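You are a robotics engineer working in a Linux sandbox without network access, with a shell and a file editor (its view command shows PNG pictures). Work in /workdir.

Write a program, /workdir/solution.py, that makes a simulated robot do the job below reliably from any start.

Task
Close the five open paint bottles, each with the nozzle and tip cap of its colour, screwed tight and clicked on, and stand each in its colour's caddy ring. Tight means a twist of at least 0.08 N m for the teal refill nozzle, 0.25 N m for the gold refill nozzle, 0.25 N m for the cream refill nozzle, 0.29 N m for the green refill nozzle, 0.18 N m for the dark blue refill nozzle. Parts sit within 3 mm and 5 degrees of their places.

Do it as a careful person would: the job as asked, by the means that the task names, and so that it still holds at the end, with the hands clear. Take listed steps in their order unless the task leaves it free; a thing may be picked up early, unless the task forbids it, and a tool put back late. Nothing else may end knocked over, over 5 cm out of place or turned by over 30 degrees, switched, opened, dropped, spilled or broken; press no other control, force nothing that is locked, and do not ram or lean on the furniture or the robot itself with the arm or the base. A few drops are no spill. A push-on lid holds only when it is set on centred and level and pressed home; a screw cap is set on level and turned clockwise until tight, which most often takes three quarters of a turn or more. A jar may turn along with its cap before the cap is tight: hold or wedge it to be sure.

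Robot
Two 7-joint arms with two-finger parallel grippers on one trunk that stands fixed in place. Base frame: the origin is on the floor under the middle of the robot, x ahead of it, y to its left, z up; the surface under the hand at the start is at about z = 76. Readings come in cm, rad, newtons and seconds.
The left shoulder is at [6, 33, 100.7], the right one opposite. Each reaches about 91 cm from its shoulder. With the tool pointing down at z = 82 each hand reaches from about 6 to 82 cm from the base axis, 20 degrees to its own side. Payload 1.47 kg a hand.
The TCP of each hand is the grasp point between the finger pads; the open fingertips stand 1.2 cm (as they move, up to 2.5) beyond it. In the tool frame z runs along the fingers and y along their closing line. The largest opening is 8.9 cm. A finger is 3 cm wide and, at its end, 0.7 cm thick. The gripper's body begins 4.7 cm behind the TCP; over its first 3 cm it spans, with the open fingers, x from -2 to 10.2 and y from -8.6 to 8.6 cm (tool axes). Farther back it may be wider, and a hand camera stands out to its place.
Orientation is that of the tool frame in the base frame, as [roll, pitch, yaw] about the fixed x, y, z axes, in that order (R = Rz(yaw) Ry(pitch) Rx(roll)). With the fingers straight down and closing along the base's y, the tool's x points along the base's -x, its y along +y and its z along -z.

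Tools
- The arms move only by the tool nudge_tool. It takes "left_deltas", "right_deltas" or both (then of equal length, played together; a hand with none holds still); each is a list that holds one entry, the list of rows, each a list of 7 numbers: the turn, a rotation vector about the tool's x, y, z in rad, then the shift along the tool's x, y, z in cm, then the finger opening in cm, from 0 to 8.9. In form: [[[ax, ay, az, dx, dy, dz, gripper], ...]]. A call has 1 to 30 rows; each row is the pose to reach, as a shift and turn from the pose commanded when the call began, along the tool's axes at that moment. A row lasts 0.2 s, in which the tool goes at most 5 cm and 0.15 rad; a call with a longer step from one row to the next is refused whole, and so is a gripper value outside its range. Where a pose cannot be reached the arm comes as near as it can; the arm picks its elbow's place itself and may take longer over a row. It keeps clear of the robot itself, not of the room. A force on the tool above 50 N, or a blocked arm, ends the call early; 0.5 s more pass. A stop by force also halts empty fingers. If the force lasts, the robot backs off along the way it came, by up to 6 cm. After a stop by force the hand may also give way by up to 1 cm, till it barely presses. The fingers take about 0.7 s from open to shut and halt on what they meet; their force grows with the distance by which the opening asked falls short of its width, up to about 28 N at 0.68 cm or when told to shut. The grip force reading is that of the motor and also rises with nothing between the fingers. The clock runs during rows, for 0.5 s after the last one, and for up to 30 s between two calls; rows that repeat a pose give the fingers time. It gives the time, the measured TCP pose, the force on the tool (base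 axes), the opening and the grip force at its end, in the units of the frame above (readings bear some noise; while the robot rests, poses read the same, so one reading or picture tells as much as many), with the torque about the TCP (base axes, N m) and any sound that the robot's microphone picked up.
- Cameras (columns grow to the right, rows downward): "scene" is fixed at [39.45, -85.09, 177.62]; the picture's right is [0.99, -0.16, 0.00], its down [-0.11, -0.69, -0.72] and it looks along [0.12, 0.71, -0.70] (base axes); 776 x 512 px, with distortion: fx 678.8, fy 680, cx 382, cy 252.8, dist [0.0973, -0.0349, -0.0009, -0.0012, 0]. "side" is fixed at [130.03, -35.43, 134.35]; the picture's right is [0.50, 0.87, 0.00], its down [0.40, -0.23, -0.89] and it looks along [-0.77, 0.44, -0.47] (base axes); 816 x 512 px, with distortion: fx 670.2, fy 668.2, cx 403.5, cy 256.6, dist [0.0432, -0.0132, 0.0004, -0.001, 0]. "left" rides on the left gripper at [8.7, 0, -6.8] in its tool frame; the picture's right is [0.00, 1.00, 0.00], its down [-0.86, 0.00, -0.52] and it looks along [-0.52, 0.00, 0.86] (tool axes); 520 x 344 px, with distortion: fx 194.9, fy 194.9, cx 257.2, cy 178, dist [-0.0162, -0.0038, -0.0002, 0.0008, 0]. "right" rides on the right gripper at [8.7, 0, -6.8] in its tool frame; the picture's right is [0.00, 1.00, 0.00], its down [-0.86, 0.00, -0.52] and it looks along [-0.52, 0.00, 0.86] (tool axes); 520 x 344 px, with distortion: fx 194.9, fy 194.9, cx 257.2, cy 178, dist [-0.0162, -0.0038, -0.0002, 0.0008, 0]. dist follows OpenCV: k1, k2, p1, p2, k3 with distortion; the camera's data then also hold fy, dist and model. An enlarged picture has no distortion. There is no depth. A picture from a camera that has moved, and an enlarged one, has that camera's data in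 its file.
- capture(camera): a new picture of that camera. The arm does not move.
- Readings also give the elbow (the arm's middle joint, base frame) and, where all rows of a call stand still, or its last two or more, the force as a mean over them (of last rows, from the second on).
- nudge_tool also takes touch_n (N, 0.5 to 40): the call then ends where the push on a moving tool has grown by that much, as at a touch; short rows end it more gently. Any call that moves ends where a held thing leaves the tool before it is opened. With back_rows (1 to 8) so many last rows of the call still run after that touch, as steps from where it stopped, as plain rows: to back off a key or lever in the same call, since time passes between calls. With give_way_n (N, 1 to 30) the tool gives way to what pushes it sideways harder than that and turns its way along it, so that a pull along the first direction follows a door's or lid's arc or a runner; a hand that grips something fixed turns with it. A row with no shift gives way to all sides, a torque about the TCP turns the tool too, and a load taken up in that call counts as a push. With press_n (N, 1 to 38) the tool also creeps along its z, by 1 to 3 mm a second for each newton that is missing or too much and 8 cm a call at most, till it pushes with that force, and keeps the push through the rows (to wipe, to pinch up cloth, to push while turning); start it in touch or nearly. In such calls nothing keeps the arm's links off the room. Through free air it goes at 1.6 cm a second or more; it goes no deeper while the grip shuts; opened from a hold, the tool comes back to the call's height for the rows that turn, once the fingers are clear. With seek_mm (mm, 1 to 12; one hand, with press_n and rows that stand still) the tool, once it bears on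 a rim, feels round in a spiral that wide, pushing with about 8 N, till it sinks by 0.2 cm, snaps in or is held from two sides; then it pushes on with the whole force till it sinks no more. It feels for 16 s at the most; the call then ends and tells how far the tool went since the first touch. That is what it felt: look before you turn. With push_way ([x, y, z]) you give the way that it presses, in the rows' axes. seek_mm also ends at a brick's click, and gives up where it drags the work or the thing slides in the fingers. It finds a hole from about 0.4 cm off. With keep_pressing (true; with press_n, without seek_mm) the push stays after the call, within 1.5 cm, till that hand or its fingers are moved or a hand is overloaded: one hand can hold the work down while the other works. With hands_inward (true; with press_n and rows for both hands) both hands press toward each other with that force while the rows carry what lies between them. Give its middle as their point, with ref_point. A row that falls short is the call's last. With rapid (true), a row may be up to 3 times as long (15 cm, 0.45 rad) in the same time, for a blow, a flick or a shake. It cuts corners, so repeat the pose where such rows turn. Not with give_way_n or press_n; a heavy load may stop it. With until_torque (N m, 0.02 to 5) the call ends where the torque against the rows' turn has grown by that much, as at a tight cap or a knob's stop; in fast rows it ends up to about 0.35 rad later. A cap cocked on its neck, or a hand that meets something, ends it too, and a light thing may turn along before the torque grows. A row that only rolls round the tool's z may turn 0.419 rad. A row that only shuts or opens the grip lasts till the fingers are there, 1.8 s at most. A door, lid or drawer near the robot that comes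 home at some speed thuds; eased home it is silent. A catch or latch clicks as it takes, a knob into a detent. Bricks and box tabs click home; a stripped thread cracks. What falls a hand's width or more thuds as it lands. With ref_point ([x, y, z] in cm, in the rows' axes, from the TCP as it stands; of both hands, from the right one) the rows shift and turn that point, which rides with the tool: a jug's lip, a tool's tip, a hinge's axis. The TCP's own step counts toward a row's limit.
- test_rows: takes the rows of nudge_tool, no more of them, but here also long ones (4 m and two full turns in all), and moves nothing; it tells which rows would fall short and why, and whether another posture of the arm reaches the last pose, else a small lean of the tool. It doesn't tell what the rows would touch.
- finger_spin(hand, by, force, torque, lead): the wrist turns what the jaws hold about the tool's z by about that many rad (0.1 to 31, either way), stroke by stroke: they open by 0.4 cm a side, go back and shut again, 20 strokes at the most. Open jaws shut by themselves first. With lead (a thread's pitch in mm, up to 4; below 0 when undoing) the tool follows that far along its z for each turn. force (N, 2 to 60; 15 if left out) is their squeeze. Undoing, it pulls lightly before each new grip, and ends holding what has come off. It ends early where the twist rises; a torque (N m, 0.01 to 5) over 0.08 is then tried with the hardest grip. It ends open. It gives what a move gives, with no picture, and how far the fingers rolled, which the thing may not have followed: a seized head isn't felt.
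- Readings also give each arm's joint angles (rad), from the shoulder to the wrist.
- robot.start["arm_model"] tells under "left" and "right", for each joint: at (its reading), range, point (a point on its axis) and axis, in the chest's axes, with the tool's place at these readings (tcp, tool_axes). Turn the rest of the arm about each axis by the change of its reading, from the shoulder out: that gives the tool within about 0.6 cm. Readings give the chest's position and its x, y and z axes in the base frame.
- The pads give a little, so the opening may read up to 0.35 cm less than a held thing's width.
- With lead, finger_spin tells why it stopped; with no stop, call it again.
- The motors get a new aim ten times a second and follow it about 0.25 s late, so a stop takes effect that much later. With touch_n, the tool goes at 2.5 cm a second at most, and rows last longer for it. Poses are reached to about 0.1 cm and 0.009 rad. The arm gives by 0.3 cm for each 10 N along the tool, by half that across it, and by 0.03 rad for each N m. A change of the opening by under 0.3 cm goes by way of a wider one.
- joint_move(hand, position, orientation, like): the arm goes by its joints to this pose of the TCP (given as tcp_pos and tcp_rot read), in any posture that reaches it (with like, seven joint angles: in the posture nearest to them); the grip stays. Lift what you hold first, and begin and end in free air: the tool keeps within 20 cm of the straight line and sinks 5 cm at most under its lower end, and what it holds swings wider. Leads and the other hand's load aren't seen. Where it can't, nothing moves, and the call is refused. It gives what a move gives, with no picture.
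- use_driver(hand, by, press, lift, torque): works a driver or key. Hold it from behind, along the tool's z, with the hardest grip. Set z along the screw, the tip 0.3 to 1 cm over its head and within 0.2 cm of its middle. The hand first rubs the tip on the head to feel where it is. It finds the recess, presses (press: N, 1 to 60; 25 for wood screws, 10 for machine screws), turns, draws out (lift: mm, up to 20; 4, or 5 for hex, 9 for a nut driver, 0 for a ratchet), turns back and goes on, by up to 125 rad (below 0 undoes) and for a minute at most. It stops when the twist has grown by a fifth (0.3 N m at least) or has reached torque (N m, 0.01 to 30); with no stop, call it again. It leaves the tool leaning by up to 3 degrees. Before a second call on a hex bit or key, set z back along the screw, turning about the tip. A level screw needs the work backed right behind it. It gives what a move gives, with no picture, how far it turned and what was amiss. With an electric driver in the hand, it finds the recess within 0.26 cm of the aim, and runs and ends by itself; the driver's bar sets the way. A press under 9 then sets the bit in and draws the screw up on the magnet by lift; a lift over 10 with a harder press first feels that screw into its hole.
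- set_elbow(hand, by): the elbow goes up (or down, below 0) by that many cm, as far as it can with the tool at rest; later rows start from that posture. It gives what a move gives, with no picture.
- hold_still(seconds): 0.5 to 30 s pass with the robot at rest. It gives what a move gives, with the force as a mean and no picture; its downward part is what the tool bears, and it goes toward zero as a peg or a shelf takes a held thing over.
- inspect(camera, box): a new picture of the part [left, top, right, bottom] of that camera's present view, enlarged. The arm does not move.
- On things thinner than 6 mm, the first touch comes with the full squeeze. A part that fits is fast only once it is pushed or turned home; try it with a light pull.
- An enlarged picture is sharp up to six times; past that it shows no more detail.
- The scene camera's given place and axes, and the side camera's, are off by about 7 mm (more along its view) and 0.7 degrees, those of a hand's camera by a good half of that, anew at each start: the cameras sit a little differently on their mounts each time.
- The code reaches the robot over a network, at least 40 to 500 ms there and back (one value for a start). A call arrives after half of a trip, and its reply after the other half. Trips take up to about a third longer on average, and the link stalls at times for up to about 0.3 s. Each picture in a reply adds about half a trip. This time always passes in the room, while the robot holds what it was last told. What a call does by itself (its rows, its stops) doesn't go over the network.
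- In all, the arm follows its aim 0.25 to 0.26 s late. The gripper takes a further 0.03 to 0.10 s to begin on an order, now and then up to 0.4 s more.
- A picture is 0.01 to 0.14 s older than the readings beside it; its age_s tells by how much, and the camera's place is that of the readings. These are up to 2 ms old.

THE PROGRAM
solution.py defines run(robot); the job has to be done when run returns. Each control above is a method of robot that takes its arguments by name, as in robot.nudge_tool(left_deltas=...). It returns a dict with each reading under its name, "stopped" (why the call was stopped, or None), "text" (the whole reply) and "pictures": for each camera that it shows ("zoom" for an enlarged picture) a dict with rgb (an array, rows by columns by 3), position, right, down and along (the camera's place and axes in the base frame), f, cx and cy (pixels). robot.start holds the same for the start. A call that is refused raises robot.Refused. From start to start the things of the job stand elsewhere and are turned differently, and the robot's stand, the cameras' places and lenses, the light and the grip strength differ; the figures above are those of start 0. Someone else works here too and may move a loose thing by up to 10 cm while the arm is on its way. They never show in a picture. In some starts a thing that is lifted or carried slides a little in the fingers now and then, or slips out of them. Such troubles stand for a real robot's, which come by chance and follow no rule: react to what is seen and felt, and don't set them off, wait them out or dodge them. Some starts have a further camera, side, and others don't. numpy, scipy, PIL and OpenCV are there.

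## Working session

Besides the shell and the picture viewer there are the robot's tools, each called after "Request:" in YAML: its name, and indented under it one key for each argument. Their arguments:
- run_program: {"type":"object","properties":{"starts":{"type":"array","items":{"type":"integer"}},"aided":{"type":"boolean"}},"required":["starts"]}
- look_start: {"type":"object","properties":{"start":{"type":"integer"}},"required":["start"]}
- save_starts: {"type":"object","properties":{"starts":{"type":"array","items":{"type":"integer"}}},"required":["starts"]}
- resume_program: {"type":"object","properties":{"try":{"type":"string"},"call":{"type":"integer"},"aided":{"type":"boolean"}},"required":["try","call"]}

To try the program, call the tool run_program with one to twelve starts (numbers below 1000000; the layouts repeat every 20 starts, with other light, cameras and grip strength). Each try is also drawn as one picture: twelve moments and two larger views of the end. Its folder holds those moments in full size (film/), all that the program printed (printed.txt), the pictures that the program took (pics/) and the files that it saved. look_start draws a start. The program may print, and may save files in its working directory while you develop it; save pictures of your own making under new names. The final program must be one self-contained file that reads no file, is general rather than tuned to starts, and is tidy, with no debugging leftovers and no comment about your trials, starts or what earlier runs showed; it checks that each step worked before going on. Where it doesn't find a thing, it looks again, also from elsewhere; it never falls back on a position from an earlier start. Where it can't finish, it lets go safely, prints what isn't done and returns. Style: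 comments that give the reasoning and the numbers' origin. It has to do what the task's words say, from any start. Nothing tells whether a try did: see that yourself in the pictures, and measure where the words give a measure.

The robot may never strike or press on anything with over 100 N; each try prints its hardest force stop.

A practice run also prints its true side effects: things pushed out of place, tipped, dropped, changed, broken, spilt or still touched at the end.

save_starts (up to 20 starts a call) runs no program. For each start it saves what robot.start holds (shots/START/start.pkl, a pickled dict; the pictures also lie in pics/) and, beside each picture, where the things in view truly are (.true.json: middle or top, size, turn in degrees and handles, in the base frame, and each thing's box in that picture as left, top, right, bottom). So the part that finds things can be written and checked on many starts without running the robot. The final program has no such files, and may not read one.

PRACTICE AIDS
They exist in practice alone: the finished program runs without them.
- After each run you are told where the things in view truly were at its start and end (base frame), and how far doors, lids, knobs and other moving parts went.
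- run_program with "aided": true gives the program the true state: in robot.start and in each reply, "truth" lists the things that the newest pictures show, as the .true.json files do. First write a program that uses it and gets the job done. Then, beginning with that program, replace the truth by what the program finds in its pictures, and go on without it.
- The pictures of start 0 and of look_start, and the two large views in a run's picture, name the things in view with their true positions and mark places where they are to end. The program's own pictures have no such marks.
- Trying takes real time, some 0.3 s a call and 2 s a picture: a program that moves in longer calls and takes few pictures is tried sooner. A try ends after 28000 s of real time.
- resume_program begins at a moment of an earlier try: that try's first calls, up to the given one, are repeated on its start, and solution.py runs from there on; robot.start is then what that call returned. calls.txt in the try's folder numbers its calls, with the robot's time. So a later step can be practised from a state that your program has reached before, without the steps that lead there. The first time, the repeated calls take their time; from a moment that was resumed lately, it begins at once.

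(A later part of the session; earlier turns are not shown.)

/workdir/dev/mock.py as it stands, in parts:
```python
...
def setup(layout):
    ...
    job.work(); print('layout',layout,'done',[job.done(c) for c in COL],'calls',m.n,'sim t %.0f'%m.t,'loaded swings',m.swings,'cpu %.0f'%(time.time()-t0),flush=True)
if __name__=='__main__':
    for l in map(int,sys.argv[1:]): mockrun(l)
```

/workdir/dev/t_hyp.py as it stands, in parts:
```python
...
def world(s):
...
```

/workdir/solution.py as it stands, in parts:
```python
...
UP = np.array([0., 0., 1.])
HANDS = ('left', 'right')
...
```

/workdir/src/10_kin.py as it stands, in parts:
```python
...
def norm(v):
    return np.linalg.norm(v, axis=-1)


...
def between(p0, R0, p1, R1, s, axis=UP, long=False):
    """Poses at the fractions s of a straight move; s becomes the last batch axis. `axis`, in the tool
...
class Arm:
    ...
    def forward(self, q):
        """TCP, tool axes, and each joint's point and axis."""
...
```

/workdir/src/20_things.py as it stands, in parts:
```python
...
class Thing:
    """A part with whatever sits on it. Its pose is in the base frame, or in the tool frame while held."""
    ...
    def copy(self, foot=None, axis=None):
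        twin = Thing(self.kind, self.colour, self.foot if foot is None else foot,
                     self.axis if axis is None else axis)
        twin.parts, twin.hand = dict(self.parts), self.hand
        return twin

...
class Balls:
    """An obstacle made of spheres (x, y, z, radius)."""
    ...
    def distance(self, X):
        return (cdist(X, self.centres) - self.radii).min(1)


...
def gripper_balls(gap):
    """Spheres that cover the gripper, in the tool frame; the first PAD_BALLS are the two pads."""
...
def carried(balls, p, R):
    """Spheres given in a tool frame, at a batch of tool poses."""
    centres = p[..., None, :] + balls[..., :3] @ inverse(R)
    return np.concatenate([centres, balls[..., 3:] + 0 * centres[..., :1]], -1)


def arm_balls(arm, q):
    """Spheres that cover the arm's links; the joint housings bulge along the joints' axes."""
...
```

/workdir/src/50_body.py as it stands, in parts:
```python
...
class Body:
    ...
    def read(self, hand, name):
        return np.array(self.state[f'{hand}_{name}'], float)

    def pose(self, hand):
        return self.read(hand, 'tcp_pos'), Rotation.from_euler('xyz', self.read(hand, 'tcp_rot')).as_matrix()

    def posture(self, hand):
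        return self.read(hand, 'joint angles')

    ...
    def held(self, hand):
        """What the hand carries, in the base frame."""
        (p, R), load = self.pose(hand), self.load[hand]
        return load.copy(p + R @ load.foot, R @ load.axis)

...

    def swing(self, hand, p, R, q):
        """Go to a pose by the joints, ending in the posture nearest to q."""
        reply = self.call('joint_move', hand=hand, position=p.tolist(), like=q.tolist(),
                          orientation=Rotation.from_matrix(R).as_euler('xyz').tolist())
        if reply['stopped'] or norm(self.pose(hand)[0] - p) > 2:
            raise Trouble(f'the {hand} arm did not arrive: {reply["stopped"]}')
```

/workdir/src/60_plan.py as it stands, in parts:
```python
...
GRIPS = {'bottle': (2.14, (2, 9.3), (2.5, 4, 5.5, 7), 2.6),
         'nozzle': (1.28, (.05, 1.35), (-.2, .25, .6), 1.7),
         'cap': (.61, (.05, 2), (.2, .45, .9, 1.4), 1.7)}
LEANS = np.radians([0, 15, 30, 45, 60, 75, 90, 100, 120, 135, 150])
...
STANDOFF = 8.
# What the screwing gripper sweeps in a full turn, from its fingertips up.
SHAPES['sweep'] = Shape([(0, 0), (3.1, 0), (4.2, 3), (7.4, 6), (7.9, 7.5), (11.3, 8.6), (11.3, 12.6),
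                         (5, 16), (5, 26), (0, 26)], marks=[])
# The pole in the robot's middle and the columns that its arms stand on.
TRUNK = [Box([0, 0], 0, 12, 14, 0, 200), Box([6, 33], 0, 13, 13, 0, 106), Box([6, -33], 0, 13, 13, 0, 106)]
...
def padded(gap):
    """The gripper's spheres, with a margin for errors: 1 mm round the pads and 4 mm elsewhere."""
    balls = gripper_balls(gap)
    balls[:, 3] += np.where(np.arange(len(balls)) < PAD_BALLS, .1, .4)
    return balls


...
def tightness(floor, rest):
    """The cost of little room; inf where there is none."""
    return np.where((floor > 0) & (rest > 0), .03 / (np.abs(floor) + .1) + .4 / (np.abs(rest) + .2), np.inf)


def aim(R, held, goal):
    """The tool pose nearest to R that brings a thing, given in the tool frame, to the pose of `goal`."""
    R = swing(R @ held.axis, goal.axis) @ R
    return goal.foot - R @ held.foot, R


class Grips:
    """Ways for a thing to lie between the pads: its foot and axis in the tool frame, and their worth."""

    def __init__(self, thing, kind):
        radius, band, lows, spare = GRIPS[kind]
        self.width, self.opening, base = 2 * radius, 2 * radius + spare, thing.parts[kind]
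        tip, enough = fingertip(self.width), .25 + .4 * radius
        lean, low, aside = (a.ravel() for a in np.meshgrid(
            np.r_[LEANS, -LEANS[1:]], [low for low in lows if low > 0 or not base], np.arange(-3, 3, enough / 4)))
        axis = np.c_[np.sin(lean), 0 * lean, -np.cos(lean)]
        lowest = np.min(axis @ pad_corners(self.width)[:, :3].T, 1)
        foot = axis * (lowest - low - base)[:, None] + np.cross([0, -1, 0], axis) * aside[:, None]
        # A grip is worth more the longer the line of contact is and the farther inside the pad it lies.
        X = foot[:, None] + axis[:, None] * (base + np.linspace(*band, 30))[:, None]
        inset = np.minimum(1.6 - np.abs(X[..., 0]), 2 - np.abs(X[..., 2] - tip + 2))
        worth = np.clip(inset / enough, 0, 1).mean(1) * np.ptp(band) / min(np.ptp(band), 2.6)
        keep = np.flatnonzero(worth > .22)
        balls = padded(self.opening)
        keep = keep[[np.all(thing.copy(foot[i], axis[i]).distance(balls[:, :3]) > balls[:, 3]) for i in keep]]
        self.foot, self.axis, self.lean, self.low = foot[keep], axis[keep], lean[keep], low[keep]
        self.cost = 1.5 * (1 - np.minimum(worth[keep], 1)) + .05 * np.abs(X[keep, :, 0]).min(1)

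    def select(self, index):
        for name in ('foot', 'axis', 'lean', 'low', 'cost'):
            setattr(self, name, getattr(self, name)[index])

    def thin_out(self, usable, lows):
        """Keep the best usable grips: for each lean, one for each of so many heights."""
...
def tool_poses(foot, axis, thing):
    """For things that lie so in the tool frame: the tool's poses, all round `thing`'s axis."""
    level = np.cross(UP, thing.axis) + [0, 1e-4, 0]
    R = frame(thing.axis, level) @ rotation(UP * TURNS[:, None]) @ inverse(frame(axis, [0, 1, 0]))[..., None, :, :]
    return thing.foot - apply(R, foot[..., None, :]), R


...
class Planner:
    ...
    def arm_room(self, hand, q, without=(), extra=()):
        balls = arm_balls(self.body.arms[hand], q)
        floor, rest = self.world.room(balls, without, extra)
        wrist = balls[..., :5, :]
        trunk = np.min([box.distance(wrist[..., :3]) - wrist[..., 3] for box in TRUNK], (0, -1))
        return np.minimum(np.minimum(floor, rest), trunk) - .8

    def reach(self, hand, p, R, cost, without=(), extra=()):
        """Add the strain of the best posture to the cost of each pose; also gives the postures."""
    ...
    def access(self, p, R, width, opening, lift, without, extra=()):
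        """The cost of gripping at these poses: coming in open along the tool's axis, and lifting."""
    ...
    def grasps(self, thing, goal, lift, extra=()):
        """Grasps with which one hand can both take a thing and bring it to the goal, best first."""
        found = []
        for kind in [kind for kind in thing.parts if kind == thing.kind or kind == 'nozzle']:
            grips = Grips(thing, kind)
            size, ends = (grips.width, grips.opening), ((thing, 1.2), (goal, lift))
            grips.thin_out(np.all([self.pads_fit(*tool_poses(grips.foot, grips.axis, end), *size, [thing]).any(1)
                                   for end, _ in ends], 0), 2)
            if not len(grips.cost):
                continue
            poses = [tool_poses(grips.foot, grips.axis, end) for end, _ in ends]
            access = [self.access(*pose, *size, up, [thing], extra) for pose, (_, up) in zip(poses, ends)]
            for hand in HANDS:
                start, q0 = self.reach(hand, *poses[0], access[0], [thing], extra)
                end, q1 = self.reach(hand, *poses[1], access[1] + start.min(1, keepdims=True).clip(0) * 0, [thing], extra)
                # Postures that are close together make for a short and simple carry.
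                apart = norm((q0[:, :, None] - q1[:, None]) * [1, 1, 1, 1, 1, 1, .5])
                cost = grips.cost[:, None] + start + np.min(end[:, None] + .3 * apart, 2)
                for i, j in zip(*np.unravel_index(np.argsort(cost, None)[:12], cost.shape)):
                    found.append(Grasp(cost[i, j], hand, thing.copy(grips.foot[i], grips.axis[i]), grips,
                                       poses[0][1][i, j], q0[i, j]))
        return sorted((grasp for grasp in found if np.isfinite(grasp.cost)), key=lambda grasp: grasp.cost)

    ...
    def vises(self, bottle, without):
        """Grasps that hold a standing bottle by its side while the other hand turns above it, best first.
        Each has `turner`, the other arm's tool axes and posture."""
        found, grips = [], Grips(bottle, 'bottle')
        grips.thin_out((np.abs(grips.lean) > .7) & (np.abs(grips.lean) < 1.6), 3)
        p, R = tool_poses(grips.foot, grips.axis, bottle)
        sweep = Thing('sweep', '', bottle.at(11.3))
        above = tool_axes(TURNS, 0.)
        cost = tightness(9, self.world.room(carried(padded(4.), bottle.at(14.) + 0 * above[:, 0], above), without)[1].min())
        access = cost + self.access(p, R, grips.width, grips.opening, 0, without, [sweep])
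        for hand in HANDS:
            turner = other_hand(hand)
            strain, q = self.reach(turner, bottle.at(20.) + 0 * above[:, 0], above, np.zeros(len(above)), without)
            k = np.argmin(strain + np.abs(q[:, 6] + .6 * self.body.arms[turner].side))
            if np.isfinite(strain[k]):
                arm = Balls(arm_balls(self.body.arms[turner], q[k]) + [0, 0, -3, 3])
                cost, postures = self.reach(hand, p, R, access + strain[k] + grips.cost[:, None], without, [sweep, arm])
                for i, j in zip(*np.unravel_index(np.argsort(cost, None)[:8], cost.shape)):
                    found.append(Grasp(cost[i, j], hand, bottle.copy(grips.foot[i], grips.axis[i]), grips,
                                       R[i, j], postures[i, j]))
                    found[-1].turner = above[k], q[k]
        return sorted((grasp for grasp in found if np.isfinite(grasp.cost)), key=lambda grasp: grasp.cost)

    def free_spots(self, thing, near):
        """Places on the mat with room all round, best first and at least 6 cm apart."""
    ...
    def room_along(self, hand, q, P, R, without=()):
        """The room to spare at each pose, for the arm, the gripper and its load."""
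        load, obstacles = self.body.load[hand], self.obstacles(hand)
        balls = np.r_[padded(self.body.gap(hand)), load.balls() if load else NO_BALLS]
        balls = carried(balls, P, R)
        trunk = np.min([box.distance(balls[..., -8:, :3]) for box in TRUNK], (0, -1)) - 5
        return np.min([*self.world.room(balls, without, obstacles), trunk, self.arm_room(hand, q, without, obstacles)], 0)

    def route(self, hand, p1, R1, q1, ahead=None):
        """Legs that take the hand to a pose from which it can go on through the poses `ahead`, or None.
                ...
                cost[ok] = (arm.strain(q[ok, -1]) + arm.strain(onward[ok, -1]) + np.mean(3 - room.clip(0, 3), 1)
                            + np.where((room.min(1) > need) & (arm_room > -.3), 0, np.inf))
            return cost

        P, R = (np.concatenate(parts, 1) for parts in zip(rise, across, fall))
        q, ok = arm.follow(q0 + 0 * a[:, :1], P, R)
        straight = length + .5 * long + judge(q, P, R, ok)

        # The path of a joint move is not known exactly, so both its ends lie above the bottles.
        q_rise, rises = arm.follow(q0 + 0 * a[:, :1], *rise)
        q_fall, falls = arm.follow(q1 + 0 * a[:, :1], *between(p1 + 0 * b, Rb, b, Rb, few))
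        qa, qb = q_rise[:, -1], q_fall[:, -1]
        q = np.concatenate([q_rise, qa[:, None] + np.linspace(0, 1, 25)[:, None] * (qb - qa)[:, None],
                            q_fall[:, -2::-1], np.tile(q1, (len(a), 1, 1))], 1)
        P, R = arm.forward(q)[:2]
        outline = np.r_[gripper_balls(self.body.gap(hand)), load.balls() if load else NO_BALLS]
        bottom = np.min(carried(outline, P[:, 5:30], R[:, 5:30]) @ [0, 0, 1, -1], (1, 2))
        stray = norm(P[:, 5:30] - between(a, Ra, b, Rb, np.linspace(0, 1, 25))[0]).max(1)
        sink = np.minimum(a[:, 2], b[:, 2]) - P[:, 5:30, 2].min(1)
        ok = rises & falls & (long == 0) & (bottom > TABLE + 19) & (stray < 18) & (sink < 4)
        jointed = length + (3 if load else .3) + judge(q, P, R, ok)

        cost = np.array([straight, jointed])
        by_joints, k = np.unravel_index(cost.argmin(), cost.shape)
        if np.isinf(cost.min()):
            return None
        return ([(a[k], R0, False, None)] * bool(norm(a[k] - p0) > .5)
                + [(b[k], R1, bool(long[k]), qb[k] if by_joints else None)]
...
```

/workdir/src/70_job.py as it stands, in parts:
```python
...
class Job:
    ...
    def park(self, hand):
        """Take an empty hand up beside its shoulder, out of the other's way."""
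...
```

```bash
cd /workdir && python - <<'E'
p='src/60_plan.py'; s=open(p).read()
s=s.replace("""                end, q1 = self.reach(hand, *poses[1], access[1] + start.min(1, keepdims=True).clip(0) * 0, [thing], extra)
""","""                wanted = np.where(np.isfinite(start).any(1, keepdims=True), access[1], np.inf)
                end, q1 = self.reach(hand, *poses[1], wanted, [thing], extra)
""")
open(p,'w').write(s)
E
cat > /tmp/t.py <<'E'
exec(open('/workdir/dev/mock.py').read().replace('__main__','x'))
m,job=setup(17)
for h in HANDS: job.park(h)
job.surveys=1; W=job.world; P=job.planner
b=W.things['bottle','green']
print([ (k,t.foot) for k,t in W.things.items() if k[0] in('bottle',)], W.mat.middle, W.base.middle)
for spot in P.free_spots(b,WORK_SPOT):
    goal=b.copy(spot); t0=time.time(); vs=P.vises(goal,[b]); print(spot,time.time()-t0,[(g.hand,round(g.cost,1),np.degrees(np.arctan2(g.held.axis[0],-g.held.axis[2])).round(),round(-g.held.foot@g.held.axis,1),g.q) for g in vs[:2]])
    if vs:
        g=vs[0]; p,R=aim(g.R,g.held,goal); hover=p-STANDOFF*R[:,2]; W.put(b,goal)
        print(P.route(g.hand,hover,R,g.q,between(hover,R,p,R,[.3,.6,1])) is not None)
E
python /tmp/t.py
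```

```text
[(('bottle', 'teal'), array([54.4 , 17.8 , 76.83])), (('bottle', 'gold'), array([63.8 , 41.8 , 76.83])), (('bottle', 'cream'), array([58.1 , 26.2 , 76.83])), (('bottle', 'green'), array([46.7 , 11.1 , 76.83])), (('bottle', 'dark blue'), array([44.4 ,  2.1 , 76.83]))] [53.03  4.21 75.9 ] [62.6  4.1 76.5]
[41.  16.  76.8] 1.0874090194702148 [('right', np.float64(3.0), np.float64(90.0), np.float64(5.6), array([ 0.56,  0.76,  0.61,  2.29, -2.68,  1.6 ,  2.7 ])), ('right', np.float64(3.2), np.float64(90.0), np.float64(5.6), array([ 0.74,  0.82,  0.58,  2.13, -2.33,  1.71,  2.67]))]
False
[41.  23.  76.8] 1.8027818202972412 [('right', np.float64(3.1), np.float64(90.0), np.float64(5.6), array([ 0.69,  0.86,  0.58,  2.05, -2.63,  1.52,  2.62])), ('right', np.float64(3.4), np.float64(90.0), np.float64(5.6), array([ 0.87,  0.93,  0.54,  1.87, -2.31,  1.64,  2.56]))]
False
[54.   7.  76.8] 0.40067291259765625 []
[44.  29.  76.8] 0.5210471153259277 [('right', np.float64(4.0), np.float64(90.0), np.float64(5.6), array([ 1.04,  1.02,  0.34,  1.56, -2.23,  1.45,  2.5 ])), ('right', np.float64(5.4), np.float64(90.0), np.float64(5.6), array([ 1.24,  1.17,  0.19,  1.23, -1.87,  1.52,  2.38]))]
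False
[47.  35.  76.8] 0.38034725189208984 []
[46.  12.  76.8] 0.5255460739135742 []
```

```bash
cd /workdir && python - <<'E'
p='src/60_plan.py'; s=open(p).read()
a=s.index("# What the screwing gripper sweeps"); b=s.index("# The pole in the robot's middle")
s=s[:a]+s[b:]
s=s.replace('''class Grips:
''','''class Sweep:
    """The obstacle that a gripper is while it points down and turns about its axis."""

    def __init__(self, tcp, gap):
        balls = gripper_balls(gap)
        self.tcp, self.section = tcp, Balls(np.c_[norm(balls[:, :2]), 0 * balls[:, 0], -balls[:, 2], balls[:, 3]])

    def bounds(self):
        return self.tcp + 9 * UP, 15.

    def distance(self, X):
        X = X - self.tcp
        return self.section.distance(np.c_[norm(X[:, :2]), 0 * X[:, 0], X[:, 2]])


class Grips:
''')
s=s.replace('''    def __init__(self, thing, kind):
        radius, band, lows, spare = GRIPS[kind]
''','''    def __init__(self, thing, kind, leans=LEANS, lows=None):
        radius, band, usual, spare = GRIPS[kind]
''').replace('''            np.r_[LEANS, -LEANS[1:]], [low for low in lows if low > 0 or not base], np.arange(-3, 3, enough / 4)))''','''            np.unique([leans, -leans]), [low for low in lows or usual if low > 0 or not base], np.arange(-3, 3, enough / 4)))''')
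s=s.replace('''        found, grips = [], Grips(bottle, 'bottle')
        grips.thin_out((np.abs(grips.lean) > .7) & (np.abs(grips.lean) < 1.6), 3)
        p, R = tool_poses(grips.foot, grips.axis, bottle)
        sweep = Thing('sweep', '', bottle.at(11.3))
''','''        found, grips = [], Grips(bottle, 'bottle', np.radians([45, 52, 60, 68, 78, 84, 90]), (1.5, 2.2, 2.9, 3.6, 4.3, 5, 6))
        grips.thin_out(grips.cost < 1, 7)
        sweep = Sweep(bottle.at(13.8), 4.3)
        # There is little room between the table and the turning hand, and it is the same all round.
        balls = carried(padded(grips.opening), *(pose[:, 0] for pose in tool_poses(grips.foot, grips.axis, bottle)))
        room = np.minimum(sweep.distance(balls[..., :3].reshape(-1, 3)).reshape(balls.shape[:2]), balls[..., 2] - bottle.foot[2])
        grips.select(np.argsort(grips.cost + tightness(9, np.min(room - balls[..., 3], 1)))[:10])
        p, R = tool_poses(grips.foot, grips.axis, bottle)
''')
s=s.replace('''        balls = arm_balls(self.body.arms[hand], q)
        floor, rest = self.world.room(balls, without, extra)
        wrist = balls[..., :5, :]
        trunk = np.min([box.distance(wrist[..., :3]) - wrist[..., 3] for box in TRUNK], (0, -1))
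        return np.minimum(np.minimum(floor, rest), trunk) - .8
''','''        """The room round the arm's links, and between the hand and the rest of the robot."""
        arm = self.body.arms[hand]
        balls = arm_balls(arm, q)
        outer = carried(np.array([[0, 0, -2, 5.], [9.3, 0, -8.1, 2.5], [0, 0, -10, 6]]), *arm.forward(q)[:2])
        apart = norm(outer[..., None, :3] - balls[..., None, 5:, :3]) - outer[..., None, 3] - balls[..., None, 5:, 3]
        outer = np.concatenate([outer, balls[..., :5, :]], -2)
        trunk = np.min([box.distance(outer[..., :3]) - outer[..., 3] for box in TRUNK], (0, -1))
        return np.min([*self.world.room(balls, without, extra), trunk, apart.min((-1, -2))], 0) - .8
''')
s=s.replace('''        balls = carried(balls, P, R)
        trunk = np.min([box.distance(balls[..., -8:, :3]) for box in TRUNK], (0, -1)) - 5
        return np.min([*self.world.room(balls, without, obstacles), trunk, self.arm_room(hand, q, without, obstacles)], 0)
''','''        return np.min([*self.world.room(carried(balls, P, R), without, obstacles), self.arm_room(hand, q, without, obstacles)], 0)
''')
s=s.replace("ok = rises & falls & (long == 0) & (bottom > TABLE + 19) & (stray < 18) & (sink < 4)","ok = rises & falls & (long == 0) & (bottom > TABLE + 15)")
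s=s.replace("""        stray = norm(P[:, 5:30] - between(a, Ra, b, Rb, np.linspace(0, 1, 25))[0]).max(1)
        sink = np.minimum(a[:, 2], b[:, 2]) - P[:, 5:30, 2].min(1)
""","""        length += (norm(np.diff(P[:, 5:30], axis=1)).sum(1) - norm(b - a)) / 40
""")
s=s.replace("# The path of a joint move is not known exactly, so both its ends lie above the bottles.","# A joint move is fast and its path is not known exactly, so it stays above the open bottles.")
open(p,'w').write(s)
p='src/50_body.py'; s=open(p).read()
s=s.replace('''    def swing(self, hand, p, R, q):
        """Go to a pose by the joints, ending in the posture nearest to q."""
''','''    def swing(self, hand, p, R, q):
        """Go to a pose by the joints, ending in the posture nearest to q. Where the tool would stray far
        from the straight line the robot picks a path of its own, so such a move is made in halves."""
        path = np.linspace(self.posture(hand), q, 13)
        P, axes = self.arms[hand].forward(path)[:2]
        if norm(P - np.linspace(P[0], P[-1], 13)).max() > 15 or P[:, 2].min() < min(P[0, 2], P[-1, 2]) - 3.5:
            self.swing(hand, P[6], axes[6], path[6])
            return self.swing(hand, p, R, q)
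''')
open(p,'w').write(s)
E
python /tmp/t.py
```

```text
[(('bottle', 'teal'), array([54.4 , 17.8 , 76.83])), (('bottle', 'gold'), array([63.8 , 41.8 , 76.83])), (('bottle', 'cream'), array([58.1 , 26.2 , 76.83])), (('bottle', 'green'), array([46.7 , 11.1 , 76.83])), (('bottle', 'dark blue'), array([44.4 ,  2.1 , 76.83]))] [53.03  4.21 75.9 ] [62.6  4.1 76.5]
[41.  16.  76.8] 9.050446271896362 [('right', np.float64(1.6), np.float64(-68.0), np.float64(8.4), array([ 0.25,  0.55,  0.89,  2.27, -2.39,  1.03, -0.7 ])), ('left', np.float64(1.6), np.float64(-68.0), np.float64(8.4), array([-1.17,  0.62,  1.09,  2.37,  0.66,  1.03,  0.75]))]
True
[41.  23.  76.8] 0.7670974731445312 [('right', np.float64(1.5), np.float64(-68.0), np.float64(8.4), array([ 0.12,  0.82,  1.02,  2.1 , -2.66,  0.88, -0.92])), ('right', np.float64(1.9), np.float64(-68.0), np.float64(8.4), array([ 0.46,  0.68,  0.78,  2.04, -2.31,  1.04, -0.8 ]))]
True
[54.   7.  76.8] 0.4743471145629883 [('right', np.float64(3.4), np.float64(90.0), np.float64(7.6), array([ 0.22,  0.78,  0.1 ,  1.89,  1.8 ,  1.37, -2.69]))]
True
[44.  29.  76.8] 12.330302953720093 [('right', np.float64(1.8), np.float64(-68.0), np.float64(8.4), array([ 0.27,  0.96,  0.96,  1.82, -2.62,  0.81, -1.04])), ('right', np.float64(2.1), np.float64(-68.0), np.float64(8.4), array([ 0.57,  0.84,  0.73,  1.76, -2.29,  0.99, -0.93]))]
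True
[47.  35.  76.8] 0.5447020530700684 [('right', np.float64(2.4), np.float64(-68.0), np.float64(8.4), array([ 0.5 ,  1.04,  0.78,  1.47, -2.52,  0.66, -1.09])), ('right', np.float64(2.6), np.float64(-68.0), np.float64(8.4), array([ 0.76,  0.97,  0.55,  1.41, -2.19,  0.85, -1.03]))]
True
[46.  12.  76.8] 0.44373464584350586 [('left', np.float64(1.5), np.float64(-68.0), np.float64(8.4), array([-0.29,  0.06,  1.06,  2.73, -2.2 ,  0.97, -0.37])), ('left', np.float64(1.5), np.float64(-68.0), np.float64(8.4), array([ 0.88,  0.08, -0.73,  2.69,  2.07,  1.01,  0.4 ]))]
False
```

```bash
cd /workdir && python - <<'E'
p='src/20_things.py'; s=open(p).read()
s=s.replace("        return (cdist(X, self.centres) - self.radii).min(1)","        return np.concatenate([(cdist(part, self.centres) - self.radii).min(1) for part in np.array_split(X, len(X) // 2000 + 1)])")
open(p,'w').write(s)
E
export OMP_NUM_THREADS=1 OPENBLAS_NUM_THREADS=1; (timeout 550 python dev/mock.py 17 1 > /tmp/a.txt 2>&1 & timeout 550 python dev/mock.py 14 3 > /tmp/b.txt 2>&1; wait); cat /tmp/a.txt /tmp/b.txt
```

```text
  grN:r c1.8 lean0 dip0 h2.7 #0 @[ 56. -20.]  grBv:l c1.5 lean-68 dip68 h8.4 #0 @[47. 11.]  grC:r c1.9 lean-15 dip15 h3.0 #0 @[40. -3.]  grB:r c1.0 lean-30 dip30 h8.4 #0 @[47. 11.]
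  teN:l c2.2 lean-15 dip15 h3.1 #0 @[46. -4.]  teBv:r c1.5 lean-68 dip68 h8.4 #0 @[54. 18.]  teC:r c1.8 lean30 dip30 h3.2 #0 @[ 54. -25.]  teB:l c0.8 lean-30 dip30 h8.4 #0 @[54. 18.]
  daN:r c1.6 lean0 dip0 h2.7 #0 @[ 56. -34.]dark blue: the right arm fell short.
  crN:r c2.2 lean45 dip25 h2.7 #0 @[ 70. -27.]  crBv:r c2.4 lean-68 dip68 h8.4 #0 @[58. 26.]  crC:l c2.4 lean30 dip30 h3.2 #0 @[ 47. -22.]  crB:l c1.0 lean30 dip30 h8.4 #0 @[58. 26.]
  goB:l c0.7 lean-15 dip15 h8.2 #0 @[64. 42.]  goN:r c1.9 lean15 dip15 h3.1 #0 @[ 67. -16.]  goBv:r c1.8 lean-68 dip68 h8.4 #0 @[48. 16.]  goC:l c1.8 lean30 dip30 h3.2 #0 @[ 36. -14.]  goB:l c1.6 lean0 dip0 h13.8 #0 @[48. 16.]
dark blue: the right arm fell short.
dark blue: the right arm fell short.
dark blue: the right arm fell short.
dark blue: the right arm fell short.
layout 17 done [True, True, True, True, False] calls 492 sim t 1126 loaded swings 0 cpu 70
  teN:r c2.1 lean15 dip15 h3.1 #0 @[ 51. -15.]  teBv:r c1.5 lean-68 dip68 h8.4 #0 @[52. 17.]teal: the right arm fell short.
  teC:l c1.6 lean0 dip0 h2.7 #0 @[54. -3.]  teB:l c0.7 lean-30 dip30 h8.4 #0 @[52. 17.]
  grN:r c1.8 lean0 dip0 h2.7 #0 @[55. -9.]  grBv:r c1.5 lean-68 dip68 h8.4 #0 @[38. 17.]green: the right arm fell short.
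  grC:r c1.7 lean30 dip30 h3.2 #0 @[35. -9.]  grB:r c0.8 lean-30 dip30 h8.4 #0 @[38. 17.]
  daN:r c2.7 lean45 dip45 h3.1 #0 @[ 51. -25.]  daBv:r c1.9 lean-68 dip68 h8.4 #0 @[47. 31.]  daC:l c1.9 lean-15 dip15 h3.0 #0 @[ 48. -10.]  daB:r c1.7 lean-45 dip45 h8.3 #0 @[47. 31.]
  crB:l c0.7 lean-15 dip15 h8.2 #0 @[69. 36.]  crN:r c1.7 lean0 dip0 h2.7 #0 @[ 59. -27.]  crBv:l c1.5 lean-68 dip68 h8.4 #0 @[51.  9.]  crC:r c1.9 lean30 dip30 h3.2 #0 @[ 44. -18.]  crB:l c1.1 lean30 dip30 h8.4 #0 @[51.  9.]
gold: the gold bottle cannot be moved.
gold: the gold bottle cannot be moved.
gold: the gold bottle cannot be moved.
gold: the gold bottle cannot be moved.
gold: the gold bottle cannot be moved.
layout 1 done [True, False, True, True, True] calls 412 sim t 946 loaded swings 0 cpu 77
/workdir/src/70_job.py:130: UserWarning: Gimbal lock detected. Setting third angle to zero since it is not possible to uniquely determine all angles.
  if self.travel(hand, p + height * UP, R, q, between(p + height * UP, R, p, R, [.5, 1])):
/workdir/src/50_body.py:17: UserWarning: Gimbal lock detected. Setting third angle to zero since it is not possible to uniquely determine all angles.
  reply = getattr(self.robot, name)(**arguments)
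/workdir/src/70_job.py:36: UserWarning: Gimbal lock detected. Setting third angle to zero since it is not possible to uniquely determine all angles.
  self.body.swing(hand, p, R, q)
  grN:l c1.9 lean0 dip0 h2.7 #0 @[62. 10.]  grBv:r c1.4 lean-68 dip68 h8.4 #0 @[43. 10.]  grC:r c1.6 lean0 dip0 h2.7 #0 @[ 51. -10.]  grB:l c1.0 lean-30 dip30 h8.4 #0 @[43. 10.]
  daN:l c1.8 lean0 dip0 h2.7 #0 @[46. -6.]  daBv:r c1.6 lean-68 dip68 h8.4 #0 @[49. 20.]  daC:r c1.9 lean-30 dip30 h3.2 #0 @[ 54. -13.]  daB:l c1.4 lean-45 dip45 h6.8 #0 @[49. 20.]
  goB:l c0.6 lean-15 dip15 h8.2 #0 @[70. 30.]  goN:r c2.7 lean-90 dip21 h1.4 #0 @[ 67. -42.]  goBv:l c1.5 lean-68 dip68 h8.4 #0 @[55.  4.]  goC:l c1.4 lean0 dip0 h2.7 #0 @[50. 12.]  goB:r c0.8 lean-30 dip30 h8.4 #0 @[55.  4.]
  teB:l c3.3 lean90 dip0 h7.1 #0 @[50. 42.]  teN:r c1.7 lean0 dip0 h2.7 #0 @[ 63. -22.]  teBv:r c1.5 lean-68 dip68 h8.4 #0 @[52. 10.]  teC:r c1.5 lean0 dip0 h2.7 #0 @[ 56. -16.]  teB:r c1.1 lean-30 dip30 h8.4 #0 @[52. 10.]
cream: the cream bottle cannot be moved.
cream: the cream bottle cannot be moved.
cream: the cream bottle cannot be moved.
cream: the cream bottle cannot be moved.
cream: the cream bottle cannot be moved.
layout 14 done [True, True, False, True, True] calls 422 sim t 959 loaded swings 3 cpu 83
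  grN:l c1.8 lean0 dip0 h2.7 #0 @[44. -1.]  grBv:r c1.5 lean-68 dip68 h8.4 #0 @[44. 14.]  grC:r c1.5 lean-15 dip15 h3.0 #0 @[57.  5.]  grB:r c0.8 lean-30 dip30 h8.4 #0 @[44. 14.]
  teN:l c1.6 lean0 dip0 h2.7 #0 @[56. -4.]  teBv:r c1.5 lean-68 dip68 h8.4 #0 @[60. 18.]  teC:r c1.8 lean30 dip30 h3.2 #0 @[ 56. -15.]  teB:l c0.7 lean-30 dip30 h8.4 #0 @[60. 18.]
  daN:l c2.3 lean15 dip15 h3.1 #0 @[ 40. -15.]  daBv:r c1.9 lean-68 dip68 h8.4 #0 @[54. 27.]  daC:l c2.3 lean30 dip30 h3.4 #0 @[ 48. -18.]  daB:r c1.6 lean45 dip45 h8.3 #0 @[54. 27.]
  crB:l c0.7 lean-15 dip15 h8.2 #0 @[66. 33.]cream: the cream nozzle cannot be moved.
  goB:l c0.7 lean-15 dip15 h8.2 #0 @[72. 44.]  goN:r c1.9 lean-15 dip15 h3.1 #0 @[ 73. -17.]  goBv:l c1.5 lean-68 dip68 h8.4 #0 @[55. -6.]  goC:r c1.4 lean0 dip0 h2.7 #0 @[54.  5.]  goB:l c1.0 lean-30 dip30 h8.4 #0 @[55. -6.]
cream: the cream nozzle cannot be moved.
cream: the cream nozzle cannot be moved.
cream: the cream nozzle cannot be moved.
cream: the cream nozzle cannot be moved.
layout 3 done [True, True, False, True, True] calls 431 sim t 975 loaded swings 0 cpu 69
```

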